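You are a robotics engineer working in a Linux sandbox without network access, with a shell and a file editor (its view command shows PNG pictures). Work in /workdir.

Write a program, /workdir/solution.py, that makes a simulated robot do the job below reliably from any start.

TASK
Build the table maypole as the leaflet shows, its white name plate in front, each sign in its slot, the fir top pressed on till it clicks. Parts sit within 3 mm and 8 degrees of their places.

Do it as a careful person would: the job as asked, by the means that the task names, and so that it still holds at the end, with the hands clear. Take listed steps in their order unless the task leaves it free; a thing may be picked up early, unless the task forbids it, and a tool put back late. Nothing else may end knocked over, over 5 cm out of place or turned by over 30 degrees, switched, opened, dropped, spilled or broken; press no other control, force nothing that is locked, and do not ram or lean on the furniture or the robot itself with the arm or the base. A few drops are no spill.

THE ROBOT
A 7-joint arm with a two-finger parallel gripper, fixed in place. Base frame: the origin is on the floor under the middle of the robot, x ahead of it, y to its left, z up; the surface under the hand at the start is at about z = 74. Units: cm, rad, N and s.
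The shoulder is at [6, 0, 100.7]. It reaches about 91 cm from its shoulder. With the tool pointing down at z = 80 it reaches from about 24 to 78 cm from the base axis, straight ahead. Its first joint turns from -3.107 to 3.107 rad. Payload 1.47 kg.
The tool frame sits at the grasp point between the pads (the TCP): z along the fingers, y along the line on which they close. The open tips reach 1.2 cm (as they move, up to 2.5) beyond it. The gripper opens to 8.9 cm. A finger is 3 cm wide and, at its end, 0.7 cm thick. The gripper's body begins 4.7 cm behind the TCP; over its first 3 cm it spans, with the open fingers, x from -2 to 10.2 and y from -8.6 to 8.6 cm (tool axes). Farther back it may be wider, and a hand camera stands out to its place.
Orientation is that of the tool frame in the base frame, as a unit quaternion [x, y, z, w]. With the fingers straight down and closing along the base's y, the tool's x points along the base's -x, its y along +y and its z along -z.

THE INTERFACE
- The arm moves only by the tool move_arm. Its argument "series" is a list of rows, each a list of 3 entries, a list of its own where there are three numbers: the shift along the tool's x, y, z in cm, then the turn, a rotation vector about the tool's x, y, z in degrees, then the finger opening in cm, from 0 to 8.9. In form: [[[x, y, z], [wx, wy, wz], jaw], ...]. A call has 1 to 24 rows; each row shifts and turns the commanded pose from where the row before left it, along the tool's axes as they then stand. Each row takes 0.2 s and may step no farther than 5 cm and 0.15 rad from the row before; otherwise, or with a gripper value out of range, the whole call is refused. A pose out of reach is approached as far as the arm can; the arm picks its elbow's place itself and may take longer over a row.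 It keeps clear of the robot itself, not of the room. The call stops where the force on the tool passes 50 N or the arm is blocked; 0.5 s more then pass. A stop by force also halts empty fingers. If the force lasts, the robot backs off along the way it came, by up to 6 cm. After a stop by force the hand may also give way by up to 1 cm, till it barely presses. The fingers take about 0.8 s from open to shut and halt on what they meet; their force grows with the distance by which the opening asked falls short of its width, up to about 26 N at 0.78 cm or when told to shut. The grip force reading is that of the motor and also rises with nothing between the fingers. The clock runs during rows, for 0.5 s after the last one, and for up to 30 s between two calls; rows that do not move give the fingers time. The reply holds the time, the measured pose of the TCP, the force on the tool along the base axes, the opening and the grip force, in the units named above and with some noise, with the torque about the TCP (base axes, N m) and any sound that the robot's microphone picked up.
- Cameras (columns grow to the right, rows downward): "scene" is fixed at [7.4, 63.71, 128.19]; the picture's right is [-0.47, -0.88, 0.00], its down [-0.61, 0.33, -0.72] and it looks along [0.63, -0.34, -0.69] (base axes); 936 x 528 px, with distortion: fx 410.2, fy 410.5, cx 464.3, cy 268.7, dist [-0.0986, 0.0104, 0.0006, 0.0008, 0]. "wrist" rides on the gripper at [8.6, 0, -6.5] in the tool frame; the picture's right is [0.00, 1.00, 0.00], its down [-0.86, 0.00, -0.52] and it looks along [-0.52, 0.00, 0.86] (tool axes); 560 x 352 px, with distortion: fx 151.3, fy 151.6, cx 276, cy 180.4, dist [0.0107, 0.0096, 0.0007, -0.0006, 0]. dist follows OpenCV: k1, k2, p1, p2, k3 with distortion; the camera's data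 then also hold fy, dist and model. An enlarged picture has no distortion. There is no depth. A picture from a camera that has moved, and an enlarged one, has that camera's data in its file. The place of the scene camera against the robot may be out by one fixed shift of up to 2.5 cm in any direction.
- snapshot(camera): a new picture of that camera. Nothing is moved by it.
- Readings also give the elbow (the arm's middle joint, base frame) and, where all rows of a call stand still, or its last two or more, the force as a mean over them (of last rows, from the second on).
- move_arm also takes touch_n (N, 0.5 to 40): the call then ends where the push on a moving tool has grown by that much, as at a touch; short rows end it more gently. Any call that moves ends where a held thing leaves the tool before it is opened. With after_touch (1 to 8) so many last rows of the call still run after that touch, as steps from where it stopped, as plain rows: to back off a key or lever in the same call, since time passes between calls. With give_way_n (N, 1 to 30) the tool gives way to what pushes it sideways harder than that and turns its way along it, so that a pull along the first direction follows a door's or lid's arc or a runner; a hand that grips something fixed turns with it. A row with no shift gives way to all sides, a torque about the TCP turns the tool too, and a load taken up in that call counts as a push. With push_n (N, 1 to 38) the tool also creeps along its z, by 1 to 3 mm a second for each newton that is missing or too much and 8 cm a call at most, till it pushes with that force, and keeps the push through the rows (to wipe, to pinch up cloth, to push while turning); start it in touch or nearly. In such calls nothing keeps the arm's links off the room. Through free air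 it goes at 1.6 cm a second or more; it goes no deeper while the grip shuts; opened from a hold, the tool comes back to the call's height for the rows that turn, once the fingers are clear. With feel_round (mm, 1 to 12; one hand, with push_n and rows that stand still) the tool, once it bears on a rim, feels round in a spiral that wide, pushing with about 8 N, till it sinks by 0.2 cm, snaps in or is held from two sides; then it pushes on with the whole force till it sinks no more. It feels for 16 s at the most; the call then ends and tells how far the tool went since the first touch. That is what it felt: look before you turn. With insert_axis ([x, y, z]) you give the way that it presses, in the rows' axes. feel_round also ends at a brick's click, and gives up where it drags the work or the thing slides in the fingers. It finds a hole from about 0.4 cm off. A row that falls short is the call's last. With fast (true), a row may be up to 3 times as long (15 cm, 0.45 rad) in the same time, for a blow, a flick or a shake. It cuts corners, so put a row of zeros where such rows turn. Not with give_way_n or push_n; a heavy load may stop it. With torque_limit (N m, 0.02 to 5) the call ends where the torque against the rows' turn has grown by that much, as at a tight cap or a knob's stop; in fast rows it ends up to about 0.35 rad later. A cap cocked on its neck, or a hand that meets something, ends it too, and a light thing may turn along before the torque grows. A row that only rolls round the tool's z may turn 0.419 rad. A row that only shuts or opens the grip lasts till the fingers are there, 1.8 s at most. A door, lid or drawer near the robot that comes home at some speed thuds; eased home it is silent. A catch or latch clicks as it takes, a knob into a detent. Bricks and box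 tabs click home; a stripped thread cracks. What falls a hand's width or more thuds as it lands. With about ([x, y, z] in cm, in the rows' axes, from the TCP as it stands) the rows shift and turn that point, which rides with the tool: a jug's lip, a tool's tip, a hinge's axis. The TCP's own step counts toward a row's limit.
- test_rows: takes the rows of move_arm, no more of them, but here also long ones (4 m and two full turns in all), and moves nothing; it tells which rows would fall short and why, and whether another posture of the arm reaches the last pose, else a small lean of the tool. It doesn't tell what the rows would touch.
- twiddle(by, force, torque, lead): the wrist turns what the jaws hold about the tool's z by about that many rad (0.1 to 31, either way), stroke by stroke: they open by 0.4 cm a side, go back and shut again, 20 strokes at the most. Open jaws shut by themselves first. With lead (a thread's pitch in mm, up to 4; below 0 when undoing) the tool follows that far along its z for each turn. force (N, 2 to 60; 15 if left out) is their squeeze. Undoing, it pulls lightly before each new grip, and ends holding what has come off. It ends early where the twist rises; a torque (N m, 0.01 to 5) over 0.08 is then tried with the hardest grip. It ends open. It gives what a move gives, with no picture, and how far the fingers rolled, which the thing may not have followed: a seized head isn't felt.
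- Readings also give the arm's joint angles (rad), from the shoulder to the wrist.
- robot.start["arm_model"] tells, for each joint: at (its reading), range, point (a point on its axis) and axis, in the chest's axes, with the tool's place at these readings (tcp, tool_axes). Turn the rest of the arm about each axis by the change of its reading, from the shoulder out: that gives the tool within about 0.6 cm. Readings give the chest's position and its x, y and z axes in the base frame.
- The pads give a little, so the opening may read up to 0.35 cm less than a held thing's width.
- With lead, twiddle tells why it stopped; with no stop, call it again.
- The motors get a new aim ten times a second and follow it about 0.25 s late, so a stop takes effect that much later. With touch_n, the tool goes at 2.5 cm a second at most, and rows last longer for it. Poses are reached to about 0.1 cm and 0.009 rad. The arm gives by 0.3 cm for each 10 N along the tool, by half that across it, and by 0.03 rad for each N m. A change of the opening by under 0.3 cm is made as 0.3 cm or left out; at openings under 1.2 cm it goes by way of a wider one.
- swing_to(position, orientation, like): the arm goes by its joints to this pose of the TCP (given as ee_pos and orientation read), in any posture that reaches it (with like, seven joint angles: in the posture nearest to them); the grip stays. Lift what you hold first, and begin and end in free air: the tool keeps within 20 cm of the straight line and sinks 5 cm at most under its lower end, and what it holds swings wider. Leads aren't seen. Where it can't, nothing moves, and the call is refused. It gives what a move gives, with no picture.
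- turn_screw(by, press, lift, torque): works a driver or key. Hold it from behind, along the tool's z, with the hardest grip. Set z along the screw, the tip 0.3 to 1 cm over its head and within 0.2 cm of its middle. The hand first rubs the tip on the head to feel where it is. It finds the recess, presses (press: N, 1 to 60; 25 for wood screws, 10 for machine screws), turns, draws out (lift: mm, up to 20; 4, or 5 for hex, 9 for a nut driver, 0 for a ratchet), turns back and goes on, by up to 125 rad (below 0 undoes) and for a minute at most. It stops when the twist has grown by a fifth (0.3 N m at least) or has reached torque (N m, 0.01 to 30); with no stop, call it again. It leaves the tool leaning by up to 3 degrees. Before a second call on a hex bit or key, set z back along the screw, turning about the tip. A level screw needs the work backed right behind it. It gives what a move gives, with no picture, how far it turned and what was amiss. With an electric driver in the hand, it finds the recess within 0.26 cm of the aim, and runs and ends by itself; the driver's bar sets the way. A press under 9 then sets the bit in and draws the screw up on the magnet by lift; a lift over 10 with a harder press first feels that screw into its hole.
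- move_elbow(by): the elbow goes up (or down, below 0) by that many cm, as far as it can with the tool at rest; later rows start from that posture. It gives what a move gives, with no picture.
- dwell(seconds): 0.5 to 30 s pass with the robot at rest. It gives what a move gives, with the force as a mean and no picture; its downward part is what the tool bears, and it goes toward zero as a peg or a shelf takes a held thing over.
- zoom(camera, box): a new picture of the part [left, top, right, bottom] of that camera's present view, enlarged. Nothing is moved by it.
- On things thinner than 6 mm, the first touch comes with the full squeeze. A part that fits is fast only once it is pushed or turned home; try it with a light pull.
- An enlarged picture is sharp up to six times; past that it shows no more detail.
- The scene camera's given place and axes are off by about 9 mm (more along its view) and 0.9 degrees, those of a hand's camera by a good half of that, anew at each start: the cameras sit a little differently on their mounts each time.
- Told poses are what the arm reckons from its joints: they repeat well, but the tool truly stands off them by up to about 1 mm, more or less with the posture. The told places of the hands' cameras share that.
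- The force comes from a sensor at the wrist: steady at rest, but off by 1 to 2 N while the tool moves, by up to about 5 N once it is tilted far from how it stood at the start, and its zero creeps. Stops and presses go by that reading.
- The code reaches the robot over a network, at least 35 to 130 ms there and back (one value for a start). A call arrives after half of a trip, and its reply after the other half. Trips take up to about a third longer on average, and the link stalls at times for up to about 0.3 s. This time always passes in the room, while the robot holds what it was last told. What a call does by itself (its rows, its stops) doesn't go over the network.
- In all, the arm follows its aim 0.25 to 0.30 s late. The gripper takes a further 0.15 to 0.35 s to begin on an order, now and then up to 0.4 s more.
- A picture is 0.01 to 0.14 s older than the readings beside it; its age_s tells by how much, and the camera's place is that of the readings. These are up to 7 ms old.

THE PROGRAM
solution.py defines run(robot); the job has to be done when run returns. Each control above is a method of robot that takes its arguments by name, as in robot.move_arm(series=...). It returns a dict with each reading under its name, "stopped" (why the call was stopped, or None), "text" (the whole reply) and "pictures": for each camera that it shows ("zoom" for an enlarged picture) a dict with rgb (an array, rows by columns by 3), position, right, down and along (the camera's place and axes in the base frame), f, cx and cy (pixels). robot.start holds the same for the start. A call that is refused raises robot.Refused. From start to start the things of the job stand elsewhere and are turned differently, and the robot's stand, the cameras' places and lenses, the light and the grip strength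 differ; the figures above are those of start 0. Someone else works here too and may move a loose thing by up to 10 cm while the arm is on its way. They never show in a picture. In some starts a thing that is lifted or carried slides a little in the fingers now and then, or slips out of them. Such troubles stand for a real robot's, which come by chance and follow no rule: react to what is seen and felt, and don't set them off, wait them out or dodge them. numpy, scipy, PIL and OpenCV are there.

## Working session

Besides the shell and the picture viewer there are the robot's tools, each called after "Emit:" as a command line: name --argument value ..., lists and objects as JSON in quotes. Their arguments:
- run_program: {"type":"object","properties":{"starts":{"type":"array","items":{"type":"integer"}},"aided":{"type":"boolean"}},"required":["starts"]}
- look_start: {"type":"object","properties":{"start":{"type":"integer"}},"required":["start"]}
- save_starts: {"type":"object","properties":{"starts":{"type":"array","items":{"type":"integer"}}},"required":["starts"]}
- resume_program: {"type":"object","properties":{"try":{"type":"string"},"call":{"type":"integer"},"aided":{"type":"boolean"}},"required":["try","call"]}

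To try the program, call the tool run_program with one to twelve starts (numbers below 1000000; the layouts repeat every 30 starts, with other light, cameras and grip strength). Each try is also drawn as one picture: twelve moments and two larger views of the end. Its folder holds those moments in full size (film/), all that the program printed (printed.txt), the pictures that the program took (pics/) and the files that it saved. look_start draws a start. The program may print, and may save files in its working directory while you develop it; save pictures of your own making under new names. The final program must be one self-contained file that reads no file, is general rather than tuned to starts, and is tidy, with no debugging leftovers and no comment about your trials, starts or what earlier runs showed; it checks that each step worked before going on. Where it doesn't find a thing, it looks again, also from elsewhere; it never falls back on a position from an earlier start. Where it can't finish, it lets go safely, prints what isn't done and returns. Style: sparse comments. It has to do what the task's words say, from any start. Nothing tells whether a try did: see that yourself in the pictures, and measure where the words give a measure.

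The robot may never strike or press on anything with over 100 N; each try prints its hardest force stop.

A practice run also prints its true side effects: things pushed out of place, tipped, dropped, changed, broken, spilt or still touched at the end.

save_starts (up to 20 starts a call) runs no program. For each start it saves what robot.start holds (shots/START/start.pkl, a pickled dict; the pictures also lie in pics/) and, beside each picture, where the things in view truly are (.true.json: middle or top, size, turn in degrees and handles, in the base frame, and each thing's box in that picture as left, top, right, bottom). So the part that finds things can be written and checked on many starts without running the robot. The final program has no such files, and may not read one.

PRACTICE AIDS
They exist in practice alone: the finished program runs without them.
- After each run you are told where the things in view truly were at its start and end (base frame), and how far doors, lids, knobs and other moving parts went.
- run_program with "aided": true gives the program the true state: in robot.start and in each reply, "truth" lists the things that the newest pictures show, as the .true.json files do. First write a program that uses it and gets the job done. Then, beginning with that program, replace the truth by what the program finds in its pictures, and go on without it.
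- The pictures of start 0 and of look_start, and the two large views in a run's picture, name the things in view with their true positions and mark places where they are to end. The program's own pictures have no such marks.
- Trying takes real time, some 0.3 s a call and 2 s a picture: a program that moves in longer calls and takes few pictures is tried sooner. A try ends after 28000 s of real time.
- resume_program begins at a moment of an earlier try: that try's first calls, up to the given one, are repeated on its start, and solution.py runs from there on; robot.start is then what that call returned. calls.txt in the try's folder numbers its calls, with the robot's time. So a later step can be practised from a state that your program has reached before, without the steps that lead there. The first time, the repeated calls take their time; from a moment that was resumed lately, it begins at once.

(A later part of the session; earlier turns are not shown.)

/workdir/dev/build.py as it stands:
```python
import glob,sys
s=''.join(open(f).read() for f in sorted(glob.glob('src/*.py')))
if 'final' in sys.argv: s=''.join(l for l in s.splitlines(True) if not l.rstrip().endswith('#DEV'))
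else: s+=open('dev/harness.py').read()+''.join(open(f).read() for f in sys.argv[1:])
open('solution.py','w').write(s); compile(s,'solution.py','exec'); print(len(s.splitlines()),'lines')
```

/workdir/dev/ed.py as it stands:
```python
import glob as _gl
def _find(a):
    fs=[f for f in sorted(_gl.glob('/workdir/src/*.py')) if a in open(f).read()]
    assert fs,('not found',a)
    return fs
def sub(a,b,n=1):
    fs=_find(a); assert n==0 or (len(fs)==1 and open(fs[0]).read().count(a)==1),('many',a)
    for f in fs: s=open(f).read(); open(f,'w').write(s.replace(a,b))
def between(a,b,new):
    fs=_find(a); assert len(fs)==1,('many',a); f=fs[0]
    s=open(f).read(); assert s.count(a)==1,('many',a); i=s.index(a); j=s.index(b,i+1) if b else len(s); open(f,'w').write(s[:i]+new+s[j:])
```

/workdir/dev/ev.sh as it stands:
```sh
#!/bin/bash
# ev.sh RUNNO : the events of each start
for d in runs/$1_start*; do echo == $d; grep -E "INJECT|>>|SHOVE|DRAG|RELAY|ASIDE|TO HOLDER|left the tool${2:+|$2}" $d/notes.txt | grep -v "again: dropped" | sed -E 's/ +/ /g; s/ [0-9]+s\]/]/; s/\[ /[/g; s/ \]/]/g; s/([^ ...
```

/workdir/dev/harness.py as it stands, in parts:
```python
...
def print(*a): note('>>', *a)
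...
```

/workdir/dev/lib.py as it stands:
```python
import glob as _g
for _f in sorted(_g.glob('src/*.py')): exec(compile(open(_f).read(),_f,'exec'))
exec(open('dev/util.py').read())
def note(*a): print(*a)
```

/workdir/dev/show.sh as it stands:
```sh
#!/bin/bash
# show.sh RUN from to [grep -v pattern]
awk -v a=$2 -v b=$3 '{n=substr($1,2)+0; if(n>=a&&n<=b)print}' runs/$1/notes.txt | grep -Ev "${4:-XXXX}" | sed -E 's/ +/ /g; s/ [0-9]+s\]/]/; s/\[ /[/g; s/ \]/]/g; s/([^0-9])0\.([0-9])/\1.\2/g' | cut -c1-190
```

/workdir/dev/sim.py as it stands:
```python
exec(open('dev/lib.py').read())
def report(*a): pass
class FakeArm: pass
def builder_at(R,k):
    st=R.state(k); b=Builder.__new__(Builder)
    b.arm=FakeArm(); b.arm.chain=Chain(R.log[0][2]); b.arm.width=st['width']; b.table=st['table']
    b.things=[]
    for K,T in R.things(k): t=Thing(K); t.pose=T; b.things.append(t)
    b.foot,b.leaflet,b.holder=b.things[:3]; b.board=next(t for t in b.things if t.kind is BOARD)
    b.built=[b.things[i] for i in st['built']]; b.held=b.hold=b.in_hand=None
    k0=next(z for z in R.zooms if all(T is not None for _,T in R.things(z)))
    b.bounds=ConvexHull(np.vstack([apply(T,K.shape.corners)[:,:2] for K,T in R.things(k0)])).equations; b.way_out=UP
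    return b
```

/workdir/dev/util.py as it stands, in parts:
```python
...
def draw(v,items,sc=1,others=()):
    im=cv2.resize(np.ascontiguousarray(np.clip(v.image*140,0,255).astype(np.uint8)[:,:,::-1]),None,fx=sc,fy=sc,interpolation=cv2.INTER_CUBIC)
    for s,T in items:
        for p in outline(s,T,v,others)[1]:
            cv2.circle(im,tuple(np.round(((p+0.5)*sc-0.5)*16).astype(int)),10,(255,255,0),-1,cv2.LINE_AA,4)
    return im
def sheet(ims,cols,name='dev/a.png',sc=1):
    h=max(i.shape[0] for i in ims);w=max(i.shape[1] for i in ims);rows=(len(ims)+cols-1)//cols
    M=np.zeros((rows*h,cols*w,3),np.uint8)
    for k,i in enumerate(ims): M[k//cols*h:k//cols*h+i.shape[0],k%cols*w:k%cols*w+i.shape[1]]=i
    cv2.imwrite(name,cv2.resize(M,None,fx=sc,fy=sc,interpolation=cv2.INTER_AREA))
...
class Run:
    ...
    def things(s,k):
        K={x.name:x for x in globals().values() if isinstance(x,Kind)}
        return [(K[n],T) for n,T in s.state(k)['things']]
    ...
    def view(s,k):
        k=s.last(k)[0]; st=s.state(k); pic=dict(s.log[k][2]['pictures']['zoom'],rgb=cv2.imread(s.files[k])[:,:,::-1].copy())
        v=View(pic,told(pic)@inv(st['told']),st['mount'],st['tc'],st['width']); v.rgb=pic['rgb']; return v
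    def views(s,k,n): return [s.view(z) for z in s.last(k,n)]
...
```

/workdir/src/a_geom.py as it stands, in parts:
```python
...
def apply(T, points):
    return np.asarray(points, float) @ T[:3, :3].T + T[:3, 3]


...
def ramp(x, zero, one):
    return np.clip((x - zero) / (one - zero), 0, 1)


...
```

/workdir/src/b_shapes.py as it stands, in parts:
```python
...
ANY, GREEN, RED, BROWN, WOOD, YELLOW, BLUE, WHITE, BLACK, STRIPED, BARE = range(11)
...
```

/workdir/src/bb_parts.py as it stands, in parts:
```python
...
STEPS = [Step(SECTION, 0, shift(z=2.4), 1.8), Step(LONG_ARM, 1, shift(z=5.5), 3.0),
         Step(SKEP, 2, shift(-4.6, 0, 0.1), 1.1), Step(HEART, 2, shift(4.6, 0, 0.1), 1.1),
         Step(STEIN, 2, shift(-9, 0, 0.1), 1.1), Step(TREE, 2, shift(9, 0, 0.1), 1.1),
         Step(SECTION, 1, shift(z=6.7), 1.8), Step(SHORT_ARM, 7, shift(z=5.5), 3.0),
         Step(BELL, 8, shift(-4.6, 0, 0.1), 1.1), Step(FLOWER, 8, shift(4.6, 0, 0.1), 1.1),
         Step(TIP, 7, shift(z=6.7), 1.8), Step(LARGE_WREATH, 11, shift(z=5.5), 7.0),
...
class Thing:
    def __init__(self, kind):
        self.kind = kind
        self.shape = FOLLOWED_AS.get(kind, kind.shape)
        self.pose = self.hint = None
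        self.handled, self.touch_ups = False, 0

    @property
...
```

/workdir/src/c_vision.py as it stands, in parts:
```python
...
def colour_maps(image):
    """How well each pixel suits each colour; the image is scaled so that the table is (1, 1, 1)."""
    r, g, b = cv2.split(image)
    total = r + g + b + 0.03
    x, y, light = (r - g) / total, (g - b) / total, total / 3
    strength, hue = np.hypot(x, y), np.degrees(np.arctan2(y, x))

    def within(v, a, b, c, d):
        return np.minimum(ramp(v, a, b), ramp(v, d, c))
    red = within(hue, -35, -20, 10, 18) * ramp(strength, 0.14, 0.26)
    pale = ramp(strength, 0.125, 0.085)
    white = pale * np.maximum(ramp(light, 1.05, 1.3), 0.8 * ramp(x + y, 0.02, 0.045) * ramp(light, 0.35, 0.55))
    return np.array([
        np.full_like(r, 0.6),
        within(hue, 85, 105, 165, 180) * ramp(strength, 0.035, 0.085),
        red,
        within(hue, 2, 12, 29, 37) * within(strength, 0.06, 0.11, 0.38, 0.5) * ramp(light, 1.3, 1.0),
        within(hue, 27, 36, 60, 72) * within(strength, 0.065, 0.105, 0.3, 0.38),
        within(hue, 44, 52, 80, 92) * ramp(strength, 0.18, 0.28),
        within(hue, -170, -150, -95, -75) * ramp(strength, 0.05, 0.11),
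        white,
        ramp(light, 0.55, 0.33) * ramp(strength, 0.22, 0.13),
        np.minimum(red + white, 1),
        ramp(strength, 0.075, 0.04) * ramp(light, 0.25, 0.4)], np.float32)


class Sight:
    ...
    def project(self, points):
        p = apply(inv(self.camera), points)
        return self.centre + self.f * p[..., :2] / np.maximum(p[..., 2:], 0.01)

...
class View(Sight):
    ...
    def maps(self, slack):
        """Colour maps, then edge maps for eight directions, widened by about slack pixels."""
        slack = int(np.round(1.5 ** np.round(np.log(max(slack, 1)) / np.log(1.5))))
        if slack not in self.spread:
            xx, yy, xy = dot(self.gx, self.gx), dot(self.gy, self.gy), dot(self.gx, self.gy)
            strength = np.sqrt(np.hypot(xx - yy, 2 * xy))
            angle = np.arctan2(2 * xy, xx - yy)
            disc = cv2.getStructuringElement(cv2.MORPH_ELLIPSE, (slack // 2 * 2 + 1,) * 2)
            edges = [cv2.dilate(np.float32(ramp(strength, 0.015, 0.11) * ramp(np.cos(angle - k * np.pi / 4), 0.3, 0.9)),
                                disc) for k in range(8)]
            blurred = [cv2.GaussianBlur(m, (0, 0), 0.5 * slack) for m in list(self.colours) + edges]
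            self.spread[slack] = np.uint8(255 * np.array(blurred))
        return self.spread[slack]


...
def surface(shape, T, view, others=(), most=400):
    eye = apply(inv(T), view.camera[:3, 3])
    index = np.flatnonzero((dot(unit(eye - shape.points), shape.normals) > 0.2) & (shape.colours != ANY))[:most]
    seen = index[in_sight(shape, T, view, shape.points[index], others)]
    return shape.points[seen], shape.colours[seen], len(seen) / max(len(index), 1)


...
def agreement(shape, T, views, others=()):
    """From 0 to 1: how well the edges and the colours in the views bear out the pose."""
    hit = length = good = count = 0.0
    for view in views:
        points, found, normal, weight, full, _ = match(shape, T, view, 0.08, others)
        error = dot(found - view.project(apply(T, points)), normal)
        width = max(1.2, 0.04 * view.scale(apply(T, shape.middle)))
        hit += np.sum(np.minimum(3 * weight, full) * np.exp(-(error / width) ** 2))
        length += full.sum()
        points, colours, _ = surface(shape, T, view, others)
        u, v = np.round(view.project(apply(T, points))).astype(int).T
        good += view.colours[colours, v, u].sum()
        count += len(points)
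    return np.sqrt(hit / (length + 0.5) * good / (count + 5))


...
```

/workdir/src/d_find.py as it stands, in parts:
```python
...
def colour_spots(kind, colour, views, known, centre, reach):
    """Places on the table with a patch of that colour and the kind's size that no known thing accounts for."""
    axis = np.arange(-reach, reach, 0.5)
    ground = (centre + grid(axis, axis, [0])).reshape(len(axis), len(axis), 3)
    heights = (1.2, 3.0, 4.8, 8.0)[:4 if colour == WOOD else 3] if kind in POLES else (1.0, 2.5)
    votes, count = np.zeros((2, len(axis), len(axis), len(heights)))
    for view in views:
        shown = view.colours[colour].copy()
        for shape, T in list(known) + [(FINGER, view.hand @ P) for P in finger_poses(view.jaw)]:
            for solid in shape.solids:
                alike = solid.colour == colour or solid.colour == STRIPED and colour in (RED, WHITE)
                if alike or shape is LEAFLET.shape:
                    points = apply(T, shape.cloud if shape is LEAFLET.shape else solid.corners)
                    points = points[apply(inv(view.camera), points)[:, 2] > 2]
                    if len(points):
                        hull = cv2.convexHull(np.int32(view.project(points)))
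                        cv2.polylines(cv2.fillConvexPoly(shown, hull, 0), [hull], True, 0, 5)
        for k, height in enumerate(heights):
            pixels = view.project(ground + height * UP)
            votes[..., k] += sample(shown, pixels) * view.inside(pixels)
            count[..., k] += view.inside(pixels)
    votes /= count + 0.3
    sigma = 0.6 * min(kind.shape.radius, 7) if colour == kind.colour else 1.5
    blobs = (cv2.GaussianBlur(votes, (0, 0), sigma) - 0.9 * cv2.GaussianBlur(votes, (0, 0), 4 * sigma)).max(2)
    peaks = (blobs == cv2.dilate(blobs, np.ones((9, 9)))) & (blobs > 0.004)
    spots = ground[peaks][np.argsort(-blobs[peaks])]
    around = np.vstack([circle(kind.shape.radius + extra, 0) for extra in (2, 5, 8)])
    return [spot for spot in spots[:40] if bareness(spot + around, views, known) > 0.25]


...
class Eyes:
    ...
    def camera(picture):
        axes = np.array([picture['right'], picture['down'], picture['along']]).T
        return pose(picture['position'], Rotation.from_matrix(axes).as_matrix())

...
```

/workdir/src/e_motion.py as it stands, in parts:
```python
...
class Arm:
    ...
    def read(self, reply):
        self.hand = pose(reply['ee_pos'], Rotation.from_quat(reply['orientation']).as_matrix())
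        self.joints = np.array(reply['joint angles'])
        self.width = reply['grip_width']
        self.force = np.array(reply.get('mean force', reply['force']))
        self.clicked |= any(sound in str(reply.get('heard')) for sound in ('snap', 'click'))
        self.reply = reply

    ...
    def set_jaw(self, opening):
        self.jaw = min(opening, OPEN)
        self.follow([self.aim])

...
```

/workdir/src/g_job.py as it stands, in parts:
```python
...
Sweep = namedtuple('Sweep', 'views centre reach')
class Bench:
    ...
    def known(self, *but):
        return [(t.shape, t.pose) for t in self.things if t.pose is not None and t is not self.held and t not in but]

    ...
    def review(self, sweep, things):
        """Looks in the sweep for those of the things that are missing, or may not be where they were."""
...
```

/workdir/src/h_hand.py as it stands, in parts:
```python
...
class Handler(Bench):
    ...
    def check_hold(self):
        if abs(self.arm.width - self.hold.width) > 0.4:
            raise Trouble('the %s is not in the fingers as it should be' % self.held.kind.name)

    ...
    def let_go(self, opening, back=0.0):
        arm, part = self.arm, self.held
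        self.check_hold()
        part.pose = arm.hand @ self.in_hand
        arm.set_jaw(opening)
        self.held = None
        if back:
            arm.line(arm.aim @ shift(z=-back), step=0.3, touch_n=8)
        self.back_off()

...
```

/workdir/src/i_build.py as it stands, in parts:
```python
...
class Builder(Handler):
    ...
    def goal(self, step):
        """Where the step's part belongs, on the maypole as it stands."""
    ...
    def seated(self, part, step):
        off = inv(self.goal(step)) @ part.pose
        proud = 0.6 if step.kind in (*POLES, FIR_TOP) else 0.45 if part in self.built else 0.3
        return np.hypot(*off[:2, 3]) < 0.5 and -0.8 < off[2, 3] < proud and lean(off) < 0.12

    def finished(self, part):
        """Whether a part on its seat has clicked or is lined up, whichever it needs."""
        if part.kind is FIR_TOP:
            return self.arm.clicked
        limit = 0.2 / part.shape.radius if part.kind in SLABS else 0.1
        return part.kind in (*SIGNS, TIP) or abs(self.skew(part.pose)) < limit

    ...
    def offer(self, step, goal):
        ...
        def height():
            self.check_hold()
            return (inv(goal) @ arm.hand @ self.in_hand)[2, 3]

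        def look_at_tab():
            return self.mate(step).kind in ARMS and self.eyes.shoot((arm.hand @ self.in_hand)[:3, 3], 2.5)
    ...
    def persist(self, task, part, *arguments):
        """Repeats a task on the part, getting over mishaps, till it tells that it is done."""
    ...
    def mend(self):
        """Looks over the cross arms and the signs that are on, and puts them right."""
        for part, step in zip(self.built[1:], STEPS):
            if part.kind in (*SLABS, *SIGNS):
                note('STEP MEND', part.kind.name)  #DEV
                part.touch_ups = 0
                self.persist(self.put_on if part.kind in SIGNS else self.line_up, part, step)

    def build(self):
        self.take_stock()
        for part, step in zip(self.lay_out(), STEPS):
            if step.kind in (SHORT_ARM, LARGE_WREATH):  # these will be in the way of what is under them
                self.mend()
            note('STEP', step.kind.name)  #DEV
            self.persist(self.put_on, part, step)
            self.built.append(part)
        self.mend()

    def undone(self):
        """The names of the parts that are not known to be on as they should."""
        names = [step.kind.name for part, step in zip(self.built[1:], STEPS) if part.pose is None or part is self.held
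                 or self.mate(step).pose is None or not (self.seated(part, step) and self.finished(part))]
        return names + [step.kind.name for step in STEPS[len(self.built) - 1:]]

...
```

```bash
cd /workdir; dev/ev.sh 029
```

```text
== runs/029_start31
== runs/029_start40
== runs/029_start52
[63] RELAY [38.26 35.4 74.] .0 1.0 [0. 0. 6.]
[95] RELAY [28.34 45.29 74.] .0 1.0 [0. 0. 6.]
[381] >> the green fir sign slid in the fingers
[955] >> The maypole is built.
== runs/029_start54
== runs/029_start57
[57] RELAY [21.09 43.28 76.58] 1.98 3.6 [0. 0. 6.01]
[940] >> The maypole is built.
== runs/029_start60
[132] >> the fingers met something at the long cross arm
[911] >> The maypole is built.
== runs/029_start62
== runs/029_start64
[57] RELAY [14.15 56.57 74.01] .0 2.0 [0. 0. 6.]
[134] !! move_arm stopped in row 3: the held thing left the tool; the commanded pose is now the measured one None [34.08, 42.59, 8
[134] >> the pole section is not in the fingers as it should be
[472] >> the short cross arm slid in the fingers
[882] >> The maypole is built.
== runs/029_start66
[54] RELAY [73.17 6.12 73.95] .0 2.2 [0. 0. 8.7]
[724] >> Stopped: the white heart sign is nowhere to be seen.
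[724] >> Not in place: white heart sign, large wreath, small wreath, fir top.
== runs/029_start78grep: runs/029_start31/notes.txt: No such file or directory
grep: runs/029_start40/notes.txt: No such file or directory
grep: runs/029_start54/notes.txt: No such file or directory
grep: runs/029_start62/notes.txt: No such file or directory
grep: runs/029_start78/notes.txt: No such file or directory
```

```bash
cd /workdir; uptime; free -m; ls runs/029_start54 runs/029_start40; cat runs/029_start54/printed.txt; tail -3 runs/029_start54/calls.txt; ls runs/029_start66/pics | wc -l; dev/show.sh 029_start66 590 730 'peck|tab|down|take|mate' | cut -c1-170
```

```text
 23:16:41 up  2:56,  0 users,  load average: 0.00, 0.36, 2.46
               total        used        free      shared  buff/cache   available
Mem:            3984         278        3774          13         110        3705
Swap:              0           0           0
runs/029_start40:
pics
printed.txt
solution.py

runs/029_start54:
calls.txt
film
film.png
pics
printed.txt
solution.py
48 65.6 s move_arm
49 65.8 s zoom
50 65.9 s zoom
434
[595] in hand pole tip .65 [52.9 68.87 84.37] lean 0 yaw -90.0 err [0. -.03 -.13] yaw -90.0 tilt 0 [.65 .62 .58] (.01 .02 -.01|-.0 -.1 -.0)
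[605] in hand pole tip .68 [48.99 35.96 100.8] lean 0 yaw -179.8 err [.09 -.04 -.1] yaw -180.0 tilt 0 [.68 .64 .59] (.01 -.01 -.01|-.0 -.1 -.0)
[620] inspect pole tip .77 [49.06 35.95 95.94] lean 0 yaw -175.4 err [.06 -.05 -.06] yaw -180.0 tilt 0 .73 free (.01 .01 -.04|-.1 .4 -6.2)
[620] off seat [.07 .05 -.06] .0 skew -4.3
[620] STEP MEND long cross arm
[625] inspect long cross arm .76 [49.1 36.01 82.44] lean 0 yaw 90.2 err [.1 .01 -.06] yaw -90.0 tilt 0 .76 free (-.00 -.00 .00|.0 -.4 -.0)
[625] STEP MEND yellow skep sign
[631] inspect yellow skep sign .78 [49.1 40.63 84.36] lean 0 yaw -88.3 err [-0. .03 -.14] yaw -90.0 tilt 0 .78 free (-.00 .01 -.02|.5 -.4 -.1)
[631] off seat [-.01 .02 -.08] .0 skew -1.4
[631] STEP MEND white heart sign
[641] NOT THERE white heart sign .21 [49.06 31.45 84.4] lean 0 yaw -91.0 err [.06 .05 -.1] yaw -91.0 tilt 0
[652] candidates white heart sign .41 [44.5 36.3 78.9]
[659] NOT THERE white heart sign .42 [44.51 36.33 78.88] lean 23 yaw -78.6 err [-4.49 4.93 -5.62] yaw -91.0 tilt 0
[686] candidates small wreath .49 [75.2 -8.9 75.4]
[686] candidates white heart sign .51 [82.6 18.9 77.1] .43 [82.1 18.7 77.6]
[691] NOT THERE white heart sign .20 [82.62 18.86 77.08] lean 63 yaw -18.4 err [33.62 -12.54 -7.42] yaw -91.0 tilt 0
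[697] NOT THERE white heart sign .38 [82.1 18.66 77.65] lean 88 yaw -75.8 err [33.1 -12.74 -6.85] yaw -91.0 tilt 0
[724] candidates white heart sign
[724] >> Stopped: the white heart sign is nowhere to be seen.
[724] >> Not in place: white heart sign, large wreath, small wreath, fir top.
[725] cpu 325
```

```bash
cd /workdir && cat > /tmp/v.py <<'EOF'
exec(open('dev/lib.py').read())
R=Run(sys.argv[1]); k=int(sys.argv[2]); n=int(sys.argv[3]); name=sys.argv[4]
i=[j for j,(K,T) in enumerate(R.things(k)) if name in K.name][int(sys.argv[5]) if len(sys.argv)>5 else 0]; K,T=R.things(k)[i]
ims=[]
for v in R.views(k,n):
    ims.append(draw(v,[(K.shape,T)],1,R.known(k,i))); ims.append(np.uint8(np.dstack([v.colours[K.colour]]*3)*255))
    print(agreement(K.shape,T,[v],R.known(k,i)),surface(K.shape,T,v,R.known(k,i))[2],v.camera[:3,3]-T[:3,3])
sheet(ims,2)
EOF
python3 /tmp/v.py 029_start66 641 2 heart; ls -la runs/029_start40 runs/029_start40/pics | head -20; cat runs/029_start40/printed.txt
```

```text
0.20507572403540686 0.6302521008403361 [-7.335  0.288 19.114]
0.08419439358495638 0.8008130081300813 [15.484  0.181 19.614]
runs/029_start40:
total 128
drwxr-xr-x  4 agent agent   4096 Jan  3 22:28 .
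drwxr-xr-x 94 agent agent   4096 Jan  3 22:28 ..
drwxr-xr-x  2 agent agent   4096 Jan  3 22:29 .link
drwxr-xr-x  2 agent agent   4096 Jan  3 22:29 pics
-rw-r--r--  1 agent agent      0 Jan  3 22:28 printed.txt
-rw-r--r--  1 agent agent 111486 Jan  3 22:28 solution.py

runs/029_start40/pics:
total 6980
drwxr-xr-x 2 agent agent   4096 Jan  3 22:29 .
drwxr-xr-x 4 agent agent   4096 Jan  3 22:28 ..
-rw-r--r-- 1 agent agent    275 Jan  1  1970 000_scene.json
-rw-r--r-- 1 agent agent 654878 Jan  1  1970 000_scene.png
-rw-r--r-- 1 agent agent    271 Jan  1  1970 000_wrist.json
-rw-r--r-- 1 agent agent 235397 Jan  1  1970 000_wrist.png
-rw-r--r-- 1 agent agent    270 Jan  1  1970 001_wrist.json
-rw-r--r-- 1 agent agent 236836 Jan  1  1970 001_wrist.png
-rw-r--r-- 1 agent agent    201 Jan  1  1970 004_zoom.json
```

View /workdir/dev/a.png

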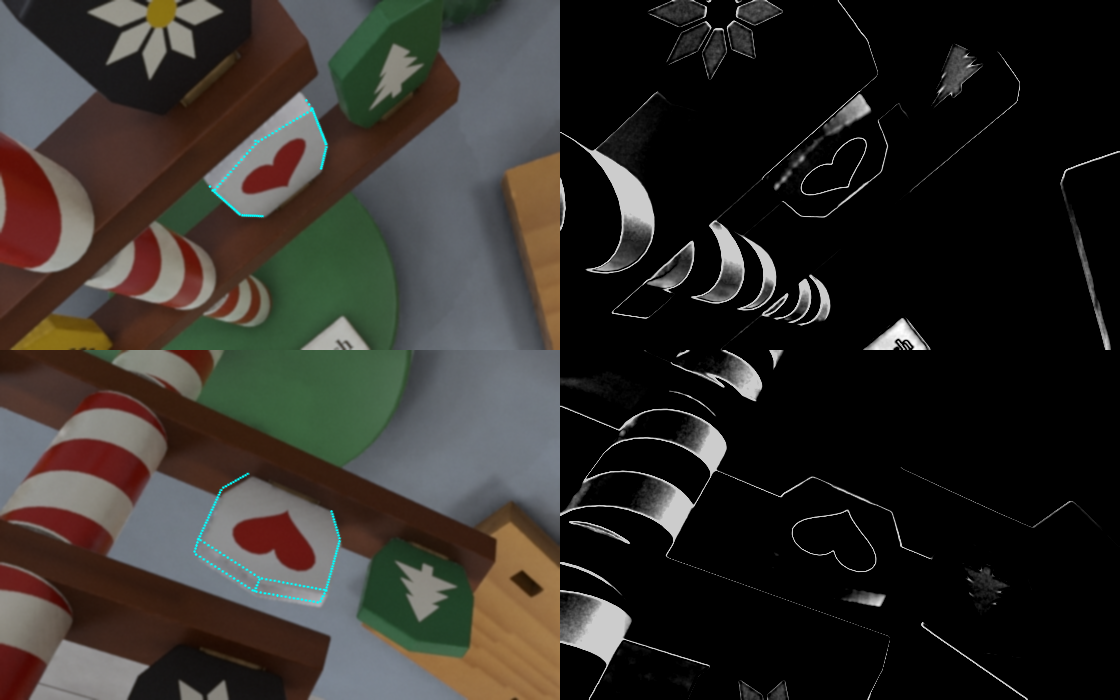

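```bash
cd /workdir && cat > /tmp/m.py <<'EOF'
import resource
exec(open('dev/sim.py').read())
rss=lambda: resource.getrusage(resource.RUSAGE_SELF).ru_maxrss//1024
def note(*a): pass
print('import',rss())
R=Run('029_start66'); b=builder_at(R,60); print('log',rss())
V=R.views(49,16); print('views',rss())
for t in b.things[2:]: t.pose=None
b.bounds=None; t0=time.process_time()
b.review(Sweep(V,apply(b.foot.pose,(0,5.5,0)),62),b.things[2:]); print('review',rss(),time.process_time()-t0,[len(v.spread) for v in V])
for v in R.views(641,2):
    K,T=R.things(641)[7]; p,c,_=surface(K.shape,T,v,R.known(641,7)); u,w=np.round(v.project(apply(T,p))).astype(int).T
    print(K.name,np.median(v.image[w,u],0), np.median(v.image[v.colours[BARE]>0.5],0))
EOF
python3 /tmp/m.py
```

```text
import 107
log 121
views 387
review 514 97.42257530900001 [1, 2, 1, 2, 1, 0, 1, 0, 2, 1, 2, 0, 1, 2, 2, 2]
white heart sign [1.008 1.009 1.001] [0.709 0.741 0.785]
white heart sign [0.938 0.937 0.946] [0.829 0.872 0.921]
```

```bash
cd /workdir && cat > /tmp/e.py <<'EOF'
exec(open('dev/ed.py').read())
sub('''        good += view.colours[colours, v, u].sum()
''','''        shaded = 0.6 * (colours == WHITE) * view.colours[BARE, v, u]  # white in the shade is as grey as the table
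        good += np.maximum(view.colours[colours, v, u], shaded).sum()
''')
sub("ramp(light, 0.25, 0.4)], np.float32)","ramp(light, 0.25, 0.4)], np.float16)")
sub("for m in list(self.colours) + edges]","for m in list(np.float32(self.colours)) + edges]")
sub("shown = view.colours[colour].copy()","shown = np.float32(view.colours[colour])")
sub('''        self.handled, self.touch_ups = False, 0
''','''        self.handled, self.missing, self.touch_ups = False, False, 0
''')
between('''                part.touch_ups = 0
''','''    def build(self)''','''                part.touch_ups, part.missing = 0, False
                try:
                    self.persist(self.put_on if part.kind in SIGNS else self.line_up, part, step)
                except Lost as lost:
                    print('Going on, though %s.' % lost)
                    part.pose, part.missing = self.goal(step), True

''')
between('''        names = [step.kind.name for part''','''        return names +''','''        names = [step.kind.name for part, step in zip(self.built[1:], STEPS) if part.pose is None or part.missing
                 or part is self.held or not (self.seated(part, step) and self.finished(part))]
''')
EOF
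python3 /tmp/e.py; python3 /tmp/m.py; python3 /tmp/v.py 029_start66 641 2 heart; python3 dev/t_search.py all; dev/show.sh 029_start60 120 150 | cut -c1-170; dev/show.sh 029_start64 118 175 | cut -c1-170
```

```text
import 107
log 122
views 319
review 464 98.660624558 [1, 2, 1, 2, 1, 0, 1, 0, 2, 1, 2, 0, 1, 2, 2, 2]
white heart sign [1.008 1.009 1.001] [0.709 0.741 0.785]
white heart sign [0.938 0.937 0.946] [0.829 0.872 0.921]
0.5964442925846336 0.6302521008403361 [-7.335  0.288 19.114]
0.29839942596116215 0.8008130081300813 [15.484  0.181 19.614]
76 first 76 missed 0
[123] inspect pole section .61 [41.08 42.4 80.71] lean 0 yaw 134.2 err [.08 0. .11] yaw 135.0 tilt 0 .59 free (-.01 .03 -.01|-.4 .2 7.9)
[123] off seat [.04 -.01 .07] .0 skew 1.4
[123] STEP long cross arm
[127] inspect long cross arm .88 [26.33 58.93 74.59] lean 0 yaw 107.4 err [.03 -.07 -.01] yaw 107.0 tilt 0 .88 free (.01 -.00 .06|.2 -.8 -.0)
[127] grip .26 2.0 4.4 tilt 0 yaw .0 [0. 0. 6.]
[131] take long cross arm .82 [26.33 58.93 74.59] lean 0 yaw 107.4 err [.03 -.07 -.01] yaw 107.0 tilt 0 (.04 .02 .00|-.0 -.0 -.2)
[132] >> Trying again: the fingers met something at the long cross arm
[138] NOT THERE long cross arm .26 [26.37 58.95 74.59] lean 0 yaw 107.2 err [4.47 -7.65 -.01] yaw 107.0 tilt 0
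[147] candidates long cross arm .85 [21.8 66.6 74.6] .47 [23.9 59.7 74.5] .44 [24.2 59.8 75.9]
[123] peck [.28 .04 -.16] -.19 [0. -.2 .3]
[133] peck [.01 -.04 -.19] -.05 [-.1 .6 0.]
[134] !! move_arm stopped in row 3: the held thing left the tool; the commanded pose is now the measured one None [34.08, 42.59, 87.39] .0
[134] >> Trying again: the pole section is not in the fingers as it should be
[144] candidates pole section .69 [34. 42.5 80.7] .51 [34. 42.4 82.8]
[149] inspect pole section .70 [34.04 42.5 80.69] lean 0 yaw 45.3 err [.04 .1 .09] yaw 44.0 tilt 0 .69 free (-.00 .00 .01|-.1 .1 1.0)
[149] off seat [.04 .08 .02] .0 skew -.4
[149] STEP long cross arm
[153] inspect long cross arm .94 [9.85 43.81 74.61] lean 0 yaw 134.4 err [.05 .01 .01] yaw -46.0 tilt 0 .94 free (.00 .00 .04|.4 -.6 -.0)
[153] grip .29 2.0 4.4 tilt 0 yaw .0 [0. 0. 6.]
[156] take long cross arm .90 [9.85 43.81 74.61] lean 0 yaw 134.4 err [.05 .01 .01] yaw -46.0 tilt 0 (-.07 .01 .00|-.0 -.0 -.0)
[163] take long cross arm .91 [9.78 43.82 74.62] lean 0 yaw 134.4 err [-.02 .02 .02] yaw -46.0 tilt 0 (-.01 .00 .00|-.0 -.0 -.0)
[172] in hand long cross arm .91 [9.8 43.78 77.71] lean 1 yaw 134.4 err [-.1 .08 .01] yaw -46.0 tilt 0 [.91 .87 .82] (.01 -.05 .00|-.0 -.0 -.0)
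```

```bash
cd /workdir && cat > /tmp/e.py <<'EOF'
exec(open('dev/ed.py').read())
sub('''        self.check_hold()
        part.pose = arm.hand @ self.in_hand
        arm.set_jaw(opening)
''','''        part.pose = arm.hand @ self.in_hand
        arm.set_jaw(max(opening, arm.width + 0.35))
''')
EOF
python3 /tmp/e.py; python3 dev/build.py
```

```text
2207 lines
```

Emit:
run_program --starts '[40,31,54,62,66,78]' --aided true

```text
start 40: the program ran to its end; ended at 1302 s after 885 calls; force stops 0; side effects: none; picture: runs/030_start40/film.png
truly, at the start (base frame, cm): striped pole section middle [18.4, 68.0, 78.2], turned -81.0 degrees; long cross arm middle [12.3, 44.7, 74.6], turned 114.0 degrees; striped pole section middle [5.5, 45.3, 75.1], turned 107.0 degrees; short cross arm middle [32.7, 49.0, 74.6], turned 87.0 degrees; striped pole tip middle [33.9, 63.2, 81.4], turned -46.0 degrees; blue stein sign middle [65.0, 14.6, 77.0], turned -53.0 degrees; yellow skep sign middle [55.8, 16.1, 77.0], turned -53.0 degrees; white heart sign middle [69.1, 9.2, 77.0], turned -53.0 degrees; green fir sign middle [64.0, 5.3, 77.0], turned -53.0 degrees; red bell sign middle [59.9, 10.7, 77.0], turned -53.0 degrees; black flower sign middle [60.9, 20.0, 77.0], turned -53.0 degrees; large wreath middle [56.0, 40.5, 75.4], turned -99.0 degrees; small wreath middle [80.2, 15.4, 75.4], turned 111.0 degrees; little fir top middle [68.2, 23.2, 76.8], turned -23.0 degrees; peg board middle [33.9, 63.2, 75.2], turned -46.0 degrees; maypole foot middle [41.0, 35.4, 76.1], turned -45.0 degrees
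truly, at the end (base frame, cm): striped pole section middle [41.0, 35.3, 87.3], turned -135.0 degrees; long cross arm middle [41.0, 35.4, 82.5], turned -46.0 degrees; striped pole section middle [41.0, 35.3, 80.6], turned -135.0 degrees; short cross arm middle [41.0, 35.3, 89.2], turned -44.0 degrees; striped pole tip middle [41.0, 35.3, 96.0], turned -44.0 degrees; blue stein sign middle [34.7, 41.8, 84.5], turned -44.0 degrees; yellow skep sign middle [37.9, 38.7, 84.5], turned -46.0 degrees; white heart sign middle [44.2, 32.1, 84.5], turned -46.0 degrees; green fir sign middle [47.3, 29.0, 84.5], turned -44.0 degrees; red bell sign middle [37.7, 38.4, 91.2], turned -45.0 degrees; black flower sign middle [44.3, 32.0, 91.2], turned -44.0 degrees; large wreath middle [41.0, 35.3, 96.7], turned -42.0 degrees; small wreath middle [41.0, 35.3, 99.5], turned 135.0 degrees; little fir top middle [41.0, 35.3, 103.8], turned -1.0 degrees

start 31: the program ran to its end; ended at 1692 s after 1172 calls; force stops 0; side effects: none; picture: runs/030_start31/film.png
truly, at the start (base frame, cm): striped pole section middle [9.8, 70.4, 78.2], turned -20.0 degrees; long cross arm middle [1.8, 50.5, 74.6], turned 153.0 degrees; striped pole section middle [11.5, 40.2, 78.2], turned -98.0 degrees; short cross arm middle [13.8, 53.9, 74.6], turned -8.0 degrees; striped pole tip middle [27.8, 58.2, 81.4], turned -51.0 degrees; blue stein sign middle [49.4, 8.8, 77.0], turned -51.0 degrees; yellow skep sign middle [40.1, 10.1, 77.0], turned -51.0 degrees; white heart sign middle [53.6, 3.5, 77.0], turned -51.0 degrees; green fir sign middle [48.7, -0.5, 77.0], turned -51.0 degrees; red bell sign middle [44.4, 4.8, 77.0], turned -51.0 degrees; black flower sign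 middle [45.1, 14.1, 77.0], turned -51.0 degrees; large wreath middle [47.0, 27.8, 75.4], turned -87.0 degrees; small wreath middle [62.3, 26.2, 75.4], turned -89.0 degrees; little fir top middle [65.5, 16.4, 76.8], turned -15.0 degrees; peg board middle [27.8, 58.2, 75.2], turned -51.0 degrees; maypole foot middle [33.9, 35.4, 76.1], turned -45.0 degrees
truly, at the end (base frame, cm): striped pole section middle [34.0, 35.4, 80.6], turned -45.0 degrees; long cross arm middle [34.0, 35.3, 82.5], turned 135.0 degrees; striped pole section middle [34.0, 35.4, 87.3], turned -135.0 degrees; short cross arm middle [34.0, 35.4, 89.2], turned -45.0 degrees; striped pole tip middle [34.1, 35.4, 96.0], turned -45.0 degrees; blue stein sign middle [27.6, 41.6, 84.5], turned -44.0 degrees; yellow skep sign middle [30.7, 38.5, 84.5], turned -44.0 degrees; white heart sign middle [37.2, 32.1, 84.5], turned 134.0 degrees; green fir sign middle [40.4, 29.0, 84.5], turned -45.0 degrees; red bell sign middle [30.8, 38.7, 91.2], turned -44.0 degrees; black flower sign middle [37.2, 32.2, 91.2], turned -46.0 degrees; large wreath middle [34.1, 35.3, 96.7], turned -50.0 degrees; small wreath middle [34.1, 35.3, 99.5], turned -135.0 degrees; little fir top middle [34.1, 35.4, 103.8], turned 20.0 degrees

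start 54: the program ran to its end; ended at 1344 s after 920 calls; force stops 0; side effects: none; picture: runs/030_start54/film.png
truly, at the start (base frame, cm): striped pole section middle [45.8, 44.7, 78.2], turned 121.0 degrees; long cross arm middle [27.9, 38.2, 74.6], turned 53.0 degrees; striped pole section middle [20.9, 40.8, 78.2], turned -86.0 degrees; short cross arm middle [17.2, 44.6, 74.6], turned 49.0 degrees; striped pole tip middle [23.2, 63.8, 81.4], turned -60.0 degrees; blue stein sign middle [57.6, 9.0, 77.0], turned -43.0 degrees; yellow skep sign middle [48.3, 9.0, 77.0], turned -43.0 degrees; white heart sign middle [62.6, 4.4, 77.0], turned -43.0 degrees; green fir sign middle [58.2, -0.3, 77.0], turned -43.0 degrees; red bell sign middle [53.2, 4.4, 77.0], turned -43.0 degrees; black flower sign middle [52.6, 13.7, 77.0], turned -43.0 degrees; large wreath middle [61.3, 28.9, 75.4], turned -94.0 degrees; small wreath middle [37.5, 17.4, 75.4], turned 45.0 degrees; little fir top middle [71.6, 13.2, 75.3], turned -38.0 degrees; sign holder middle [55.4, 6.7, 74.8], turned -43.0 degrees; maypole foot middle [41.0, 35.4, 76.1], turned -45.0 degrees
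truly, at the end (base frame, cm): striped pole section middle [41.0, 35.4, 87.3], turned 136.0 degrees; long cross arm middle [41.0, 35.4, 82.5], turned -46.0 degrees; striped pole section middle [41.0, 35.4, 80.6], turned -132.0 degrees; short cross arm middle [41.0, 35.4, 89.2], turned 134.0 degrees; striped pole tip middle [41.0, 35.4, 96.0], turned -44.0 degrees; blue stein sign middle [34.8, 41.8, 84.5], turned -45.0 degrees; yellow skep sign middle [37.8, 38.7, 84.5], turned -46.0 degrees; white heart sign middle [44.2, 32.1, 84.5], turned -46.0 degrees; green fir sign middle [47.3, 28.9, 84.5], turned -45.0 degrees; red bell sign middle [37.8, 38.6, 91.2], turned -46.0 degrees; black flower sign middle [44.2, 32.1, 91.2], turned -45.0 degrees; large wreath middle [41.0, 35.4, 96.7], turned -46.0 degrees; small wreath middle [41.0, 35.4, 99.5], turned 45.0 degrees; little fir top middle [41.0, 35.4, 103.8], turned 123.0 degrees

start 62: the program ran to its end; ended at 1243 s after 863 calls; force stops 0; side effects: none; picture: runs/030_start62/film.png
truly, at the start (base frame, cm): striped pole section middle [23.1, 43.7, 79.4], turned 123.0 degrees; long cross arm middle [19.3, 44.9, 74.6], turned -24.0 degrees; striped pole section middle [12.8, 68.9, 78.2], turned 130.0 degrees; short cross arm middle [26.8, 61.1, 74.6], turned 157.0 degrees; striped pole tip middle [35.5, 65.6, 81.4], turned -44.0 degrees; blue stein sign middle [57.2, 16.5, 77.0], turned -51.0 degrees; yellow skep sign middle [48.0, 17.7, 77.0], turned -51.0 degrees; white heart sign middle [61.6, 11.3, 77.0], turned -51.0 degrees; green fir sign middle [56.6, 7.2, 77.0], turned -51.0 degrees; red bell sign middle [52.3, 12.4, 77.0], turned -51.0 degrees; black flower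 sign middle [52.9, 21.8, 77.0], turned -51.0 degrees; large wreath middle [36.4, 27.2, 75.4], turned -149.0 degrees; small wreath middle [64.3, 29.2, 75.4], turned -70.0 degrees; little fir top middle [68.4, 8.0, 75.3], turned 140.0 degrees; sign holder middle [54.8, 14.5, 74.8], turned -51.0 degrees; maypole foot middle [41.0, 42.4, 76.1], turned -45.0 degrees
truly, at the end (base frame, cm): striped pole section middle [41.0, 42.5, 80.6], turned 135.0 degrees; long cross arm middle [41.0, 42.5, 82.5], turned -45.0 degrees; striped pole section middle [41.0, 42.5, 87.3], turned 135.0 degrees; short cross arm middle [41.0, 42.5, 89.2], turned 135.0 degrees; striped pole tip middle [41.0, 42.6, 96.0], turned -45.0 degrees; blue stein sign middle [34.7, 48.8, 84.5], turned -45.0 degrees; yellow skep sign middle [37.8, 45.7, 84.5], turned -44.0 degrees; white heart sign middle [44.3, 39.2, 84.5], turned -45.0 degrees; green fir sign middle [47.4, 36.1, 84.5], turned -45.0 degrees; red bell sign middle [37.8, 45.8, 91.2], turned -45.0 degrees; black flower sign middle [44.2, 39.3, 91.2], turned -46.0 degrees; large wreath middle [41.0, 42.5, 96.7], turned -136.0 degrees; small wreath middle [41.0, 42.5, 99.5], turned -46.0 degrees; little fir top middle [41.0, 42.6, 103.8], turned -36.0 degrees

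start 66: the program ran to its end; ended at 1235 s after 883 calls; force stops 0; side effects: none; picture: runs/030_start66/film.png
truly, at the start (base frame, cm): striped pole section middle [60.7, 33.6, 78.2], turned -107.0 degrees; long cross arm middle [38.5, 66.2, 74.6], turned -55.0 degrees; short cross arm middle [38.6, 46.5, 74.6], turned -171.0 degrees; striped pole tip middle [52.8, 68.9, 81.4], turned -90.0 degrees; blue stein sign middle [41.3, 14.1, 77.0], turned -110.0 degrees; yellow skep sign middle [37.6, 22.7, 77.0], turned -110.0 degrees; white heart sign middle [38.9, 7.7, 77.0], turned -110.0 degrees; green fir sign middle [32.9, 9.9, 77.0], turned -110.0 degrees; red bell sign middle [35.3, 16.3, 77.0], turned -110.0 degrees; black flower sign middle [43.6, 20.5, 77.0], turned -110.0 degrees; large wreath middle [57.0, 18.5, 75.4], turned 163.0 degrees; small wreath middle [75.0, -8.9, 75.4], turned 145.0 degrees; little fir top middle [58.2, 8.1, 76.8], turned -54.0 degrees; sign holder middle [38.3, 15.2, 74.8], turned -110.0 degrees; maypole foot middle [49.0, 36.0, 76.1], turned -90.0 degrees
truly, at the end (base frame, cm): striped pole section middle [49.1, 36.0, 87.3], turned 180.0 degrees; long cross arm middle [49.0, 36.0, 82.5], turned -90.0 degrees; striped pole section middle [49.0, 36.0, 80.6], turned 90.0 degrees; short cross arm middle [49.1, 36.1, 89.2], turned 91.0 degrees; striped pole tip middle [49.1, 36.1, 96.0], turned -180.0 degrees; blue stein sign middle [49.1, 45.0, 84.5], turned -90.0 degrees; yellow skep sign middle [49.0, 40.6, 84.5], turned -89.0 degrees; white heart sign middle [49.1, 31.4, 84.5], turned -90.0 degrees; green fir sign middle [49.1, 27.0, 84.5], turned -90.0 degrees; red bell sign middle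 [49.0, 40.7, 91.2], turned -88.0 degrees; black flower sign middle [49.2, 31.5, 91.2], turned -90.0 degrees; large wreath middle [49.1, 36.1, 96.7], turned -180.0 degrees; small wreath middle [49.0, 36.1, 99.5], turned -177.0 degrees; little fir top middle [49.1, 36.1, 103.8], turned -21.0 degrees

start 78: the program ran to its end; ended at 1227 s after 884 calls; force stops 0; side effects: none; picture: runs/030_start78/film.png
truly, at the start (base frame, cm): striped pole section middle [17.5, 40.2, 78.2], turned 165.0 degrees; long cross arm middle [7.8, 50.5, 74.6], turned -26.0 degrees; striped pole section middle [6.2, 44.6, 75.1], turned 154.0 degrees; short cross arm middle [35.8, 62.4, 74.6], turned -41.0 degrees; striped pole tip middle [23.7, 60.7, 81.4], turned -63.0 degrees; blue stein sign middle [54.4, 13.7, 77.0], turned -44.0 degrees; yellow skep sign middle [45.1, 13.9, 77.0], turned -44.0 degrees; white heart sign middle [59.3, 9.0, 77.0], turned -44.0 degrees; green fir sign middle [54.8, 4.4, 77.0], turned -44.0 degrees; red bell sign middle [49.9, 9.2, 77.0], turned -44.0 degrees; black flower sign middle [49.5, 18.5, 77.0], turned -44.0 degrees; large wreath middle [56.4, 30.6, 75.4], turned 84.0 degrees; small wreath middle [34.7, 24.3, 75.4], turned -22.0 degrees; little fir top middle [67.8, 26.8, 75.3], turned 11.0 degrees; sign holder middle [52.2, 11.5, 74.8], turned -44.0 degrees; maypole foot middle [37.5, 38.9, 76.1], turned -45.0 degrees
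truly, at the end (base frame, cm): striped pole section middle [37.5, 38.9, 87.3], turned 134.0 degrees; long cross arm middle [37.5, 38.9, 82.5], turned -45.0 degrees; striped pole section middle [37.5, 38.9, 80.6], turned 41.0 degrees; short cross arm middle [37.5, 38.9, 89.2], turned -45.0 degrees; striped pole tip middle [37.5, 38.9, 96.0], turned -46.0 degrees; blue stein sign middle [31.2, 45.3, 84.5], turned -46.0 degrees; yellow skep sign middle [34.3, 42.2, 84.5], turned -44.0 degrees; white heart sign middle [40.7, 35.6, 84.5], turned -45.0 degrees; green fir sign middle [43.8, 32.5, 84.5], turned -46.0 degrees; red bell sign middle [34.3, 42.1, 91.2], turned -44.0 degrees; black flower sign middle [40.7, 35.7, 91.2], turned -45.0 degrees; large wreath middle [37.5, 38.9, 96.7], turned 135.0 degrees; small wreath middle [37.5, 38.9, 99.5], turned -50.0 degrees; little fir top middle [37.5, 38.9, 103.8], turned -8.0 degrees
```

```bash
cd /workdir; dev/ev.sh 030
```

```text
== runs/030_start31
[197] !! move_arm stopped in row 7: the held thing left the tool; the commanded pose is now the measured one thud [40.08, 29.73, 9
[197] >> the arm was stopped on its way
[215] DRAG [44.95 32.33 78.21] [7.96 4.2 0.] [-0. -0. -1.] [0. 0. 7.]
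[241] DRAG [44.31 32.57 78.02] [6.9 4.04 0.] [-.02 -.01 -1.] [0. 0. 7.]
[269] DRAG [45.68 33.83 77.78] [3.61 4.79 0.] [-0. -0. -1.] [0. 0. 7.]
[291] RELAY [-5.03 53.63 74.29] 1.57 3.4 [5.75 -3.36 6.05]
[559] >> the short cross arm cannot be set in this grip
[562] ASIDE [2.81 49.26 74.] 4.21e-08
[587] >> the short cross arm cannot be set in this grip
[589] ASIDE [2.81 49.26 74.] 9.06e-08
[671] >> the red bell sign slid in the fingers
[731] >> the black flower sign slid in the fingers
[960] !! move_arm stopped in row 6: the held thing left the tool; the commanded pose is now the measured one thud [56.56, 31.16, 9
[960] >> the arm was stopped on its way
[975] RELAY [10.3 49.46 75.74] .8 1.1 [0. 0. 6.]
[1165] >> The maypole is built.
== runs/030_start40
[55] RELAY [22.51 53.64 73.99] .0 2.0 [0. 0. 6.]
[93] >> it found no way there; nothing moved
[157] !! move_arm stopped in row 6: the held thing left the tool; the commanded pose is now the measured one thud [29.54, 39.7, 90
[157] >> the arm was stopped on its way
[704] >> the large wreath slid in the fingers
[883] >> The maypole is built.
== runs/030_start54
[57] RELAY [16.83 50.73 74.] .0 2.0 [0. 0. 6.]
[741] >> the small wreath slid in the fingers
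[919] >> The maypole is built.
== runs/030_start62
[106] >> the long cross arm is no longer where it was
[862] >> The maypole is built.
== runs/030_start66
[54] RELAY [73.18 6.12 73.96] .0 2.2 [0. 0. 8.7]
[882] >> The maypole is built.
== runs/030_start78
[883] >> The maypole is built.
```

```bash
cd /workdir && dev/show.sh 030_start31 195 300 'peck|tab|down|take|mate' | cut -c1-170; dev/show.sh 030_start31 540 625 'peck|tab|down|take|mate' | cut -c1-170
```

```text
[195] in hand white heart sign .75 [53.81 3.38 82.04] lean 0 yaw -50.6 err [.11 -.12 .04] yaw -51.0 tilt 0 [.75 .71 .68] (-.01 .08 -.08|.0 -.2 -.0)
[197] !! move_arm stopped in row 7: the held thing left the tool; the commanded pose is now the measured one thud [40.08, 29.73, 92.32] .0
[197] >> Trying again: the arm was stopped on its way
[207] candidates white heart sign .69 [44.3 31.9 74.4]
[212] inspect white heart sign .69 [44.15 31.86 75.26] lean 111 yaw -127.1 err [.05 -.04 .06] yaw 52.0 tilt 110 .51 free (.00 .00 .00|.0 .0 .0)
[215] DRAG [44.95 32.33 78.21] [7.96 4.2 0.] [-0. -0. -1.] [0. 0. 7.]
[223] slid [2.69 1.29 -.99]
[233] candidates white heart sign .71 [44.5 32.5 75.2] .49 [38.4 14.2 77.5] .48 [43.7 33. 74.5]
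[237] inspect white heart sign .71 [44.47 32.45 75.14] lean 103 yaw -127.2 err [-.03 -.05 .14] yaw 50.0 tilt 104 .55 free (.00 .00 .00|.0 .0 .0)
[241] DRAG [44.31 32.57 78.02] [6.9 4.04 0.] [-.02 -.01 -1.] [0. 0. 7.]
[252] slid [4.1 2.32 -1.22]
[262] candidates white heart sign .73 [45.2 33. 75.2] .48 [44.3 33. 74.3] .45 [44.3 33.4 74.3]
[266] inspect white heart sign .84 [45.09 33.04 74.98] lean 106 yaw -123.8 err [-.01 -.06 -.02] yaw 56.0 tilt 106 .63 free (-.00 .00 -.00|.0 .0 .0)
[269] DRAG [45.68 33.83 77.78] [3.61 4.79 0.] [-0. -0. -1.] [0. 0. 7.]
[277] slid [1.73 2.4 -1.22]
[287] candidates white heart sign .66 [45.4 33.3 74.5] .48 [44.5 33.3 74.5] .48 [26.5 58.7 78.6]
[291] inspect white heart sign .72 [45.16 33.23 74.77] lean 102 yaw -123.8 err [-.04 -.07 -.13] yaw 56.0 tilt 104 .62 free (.00 .00 .00|.0 .0 .0)
[291] RELAY [-5.03 53.63 74.29] 1.5707963267948943 3.4 [5.75 -3.36 6.05]
[543] inspect short cross arm .92 [13.89 53.93 74.57] lean 0 yaw 172.0 err [.09 .03 -.03] yaw -8.0 tilt 0 .92 free (-.00 .00 -.06|.4 -.2 -.0)
[543] grip .39 2.0 4.4 tilt 0 yaw 180.0 [0. 0. 6.]
[559] in hand short cross arm .90 [13.9 53.73 77.65] lean 0 yaw 172.5 err [.1 -.07 .05] yaw -8.0 tilt 0 [.9 .85 .81] (-.03 .08 -.07|.0 -.1 -.4)
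[559] >> Trying again: the short cross arm cannot be set in this grip
[562] ASIDE [2.81 49.26 74.] 4.2146848510894035e-08
[575] inspect short cross arm .93 [3. 49.37 74.56] lean 0 yaw 166.9 err [.1 -.03 -.04] yaw -13.0 tilt 0 .93 free (.00 .00 .00|.3 -.2 .0)
[575] grip .35 2.0 4.4 tilt 0 yaw .0 [0. 0. 6.]
[587] in hand short cross arm .86 [2.98 49.51 77.69] lean 0 yaw 167.0 err [.08 .01 -.01] yaw -13.0 tilt 0 [.86 .82 .81] (-.00 .08 -.06|.0 .0 -.0)
[587] >> Trying again: the short cross arm cannot be set in this grip
[589] ASIDE [2.81 49.26 74.] 9.064022496787044e-08
[602] inspect short cross arm .90 [2.57 49.17 74.57] lean 0 yaw 176.9 err [-.13 -.03 -.03] yaw -3.0 tilt 0 .90 free (.00 -.00 .06|.2 -.2 .0)
[602] grip .37 2.0 4.4 tilt 0 yaw .0 [0. 0. 6.]
[617] in hand short cross arm .90 [2.68 49.35 77.68] lean 0 yaw 177.2 err [-.02 .05 .08] yaw -3.0 tilt 0 [.9 .86 .82] (.01 .08 -.07|.0 -.1 -.2)
[624] in hand short cross arm .89 [34.06 35.53 95.18] lean 0 yaw 135.4 err [.06 .03 .08] yaw -45.0 tilt 0 [.89 .85 .81] (.01 -.00 -.01|-.0 -.0 .0)
```

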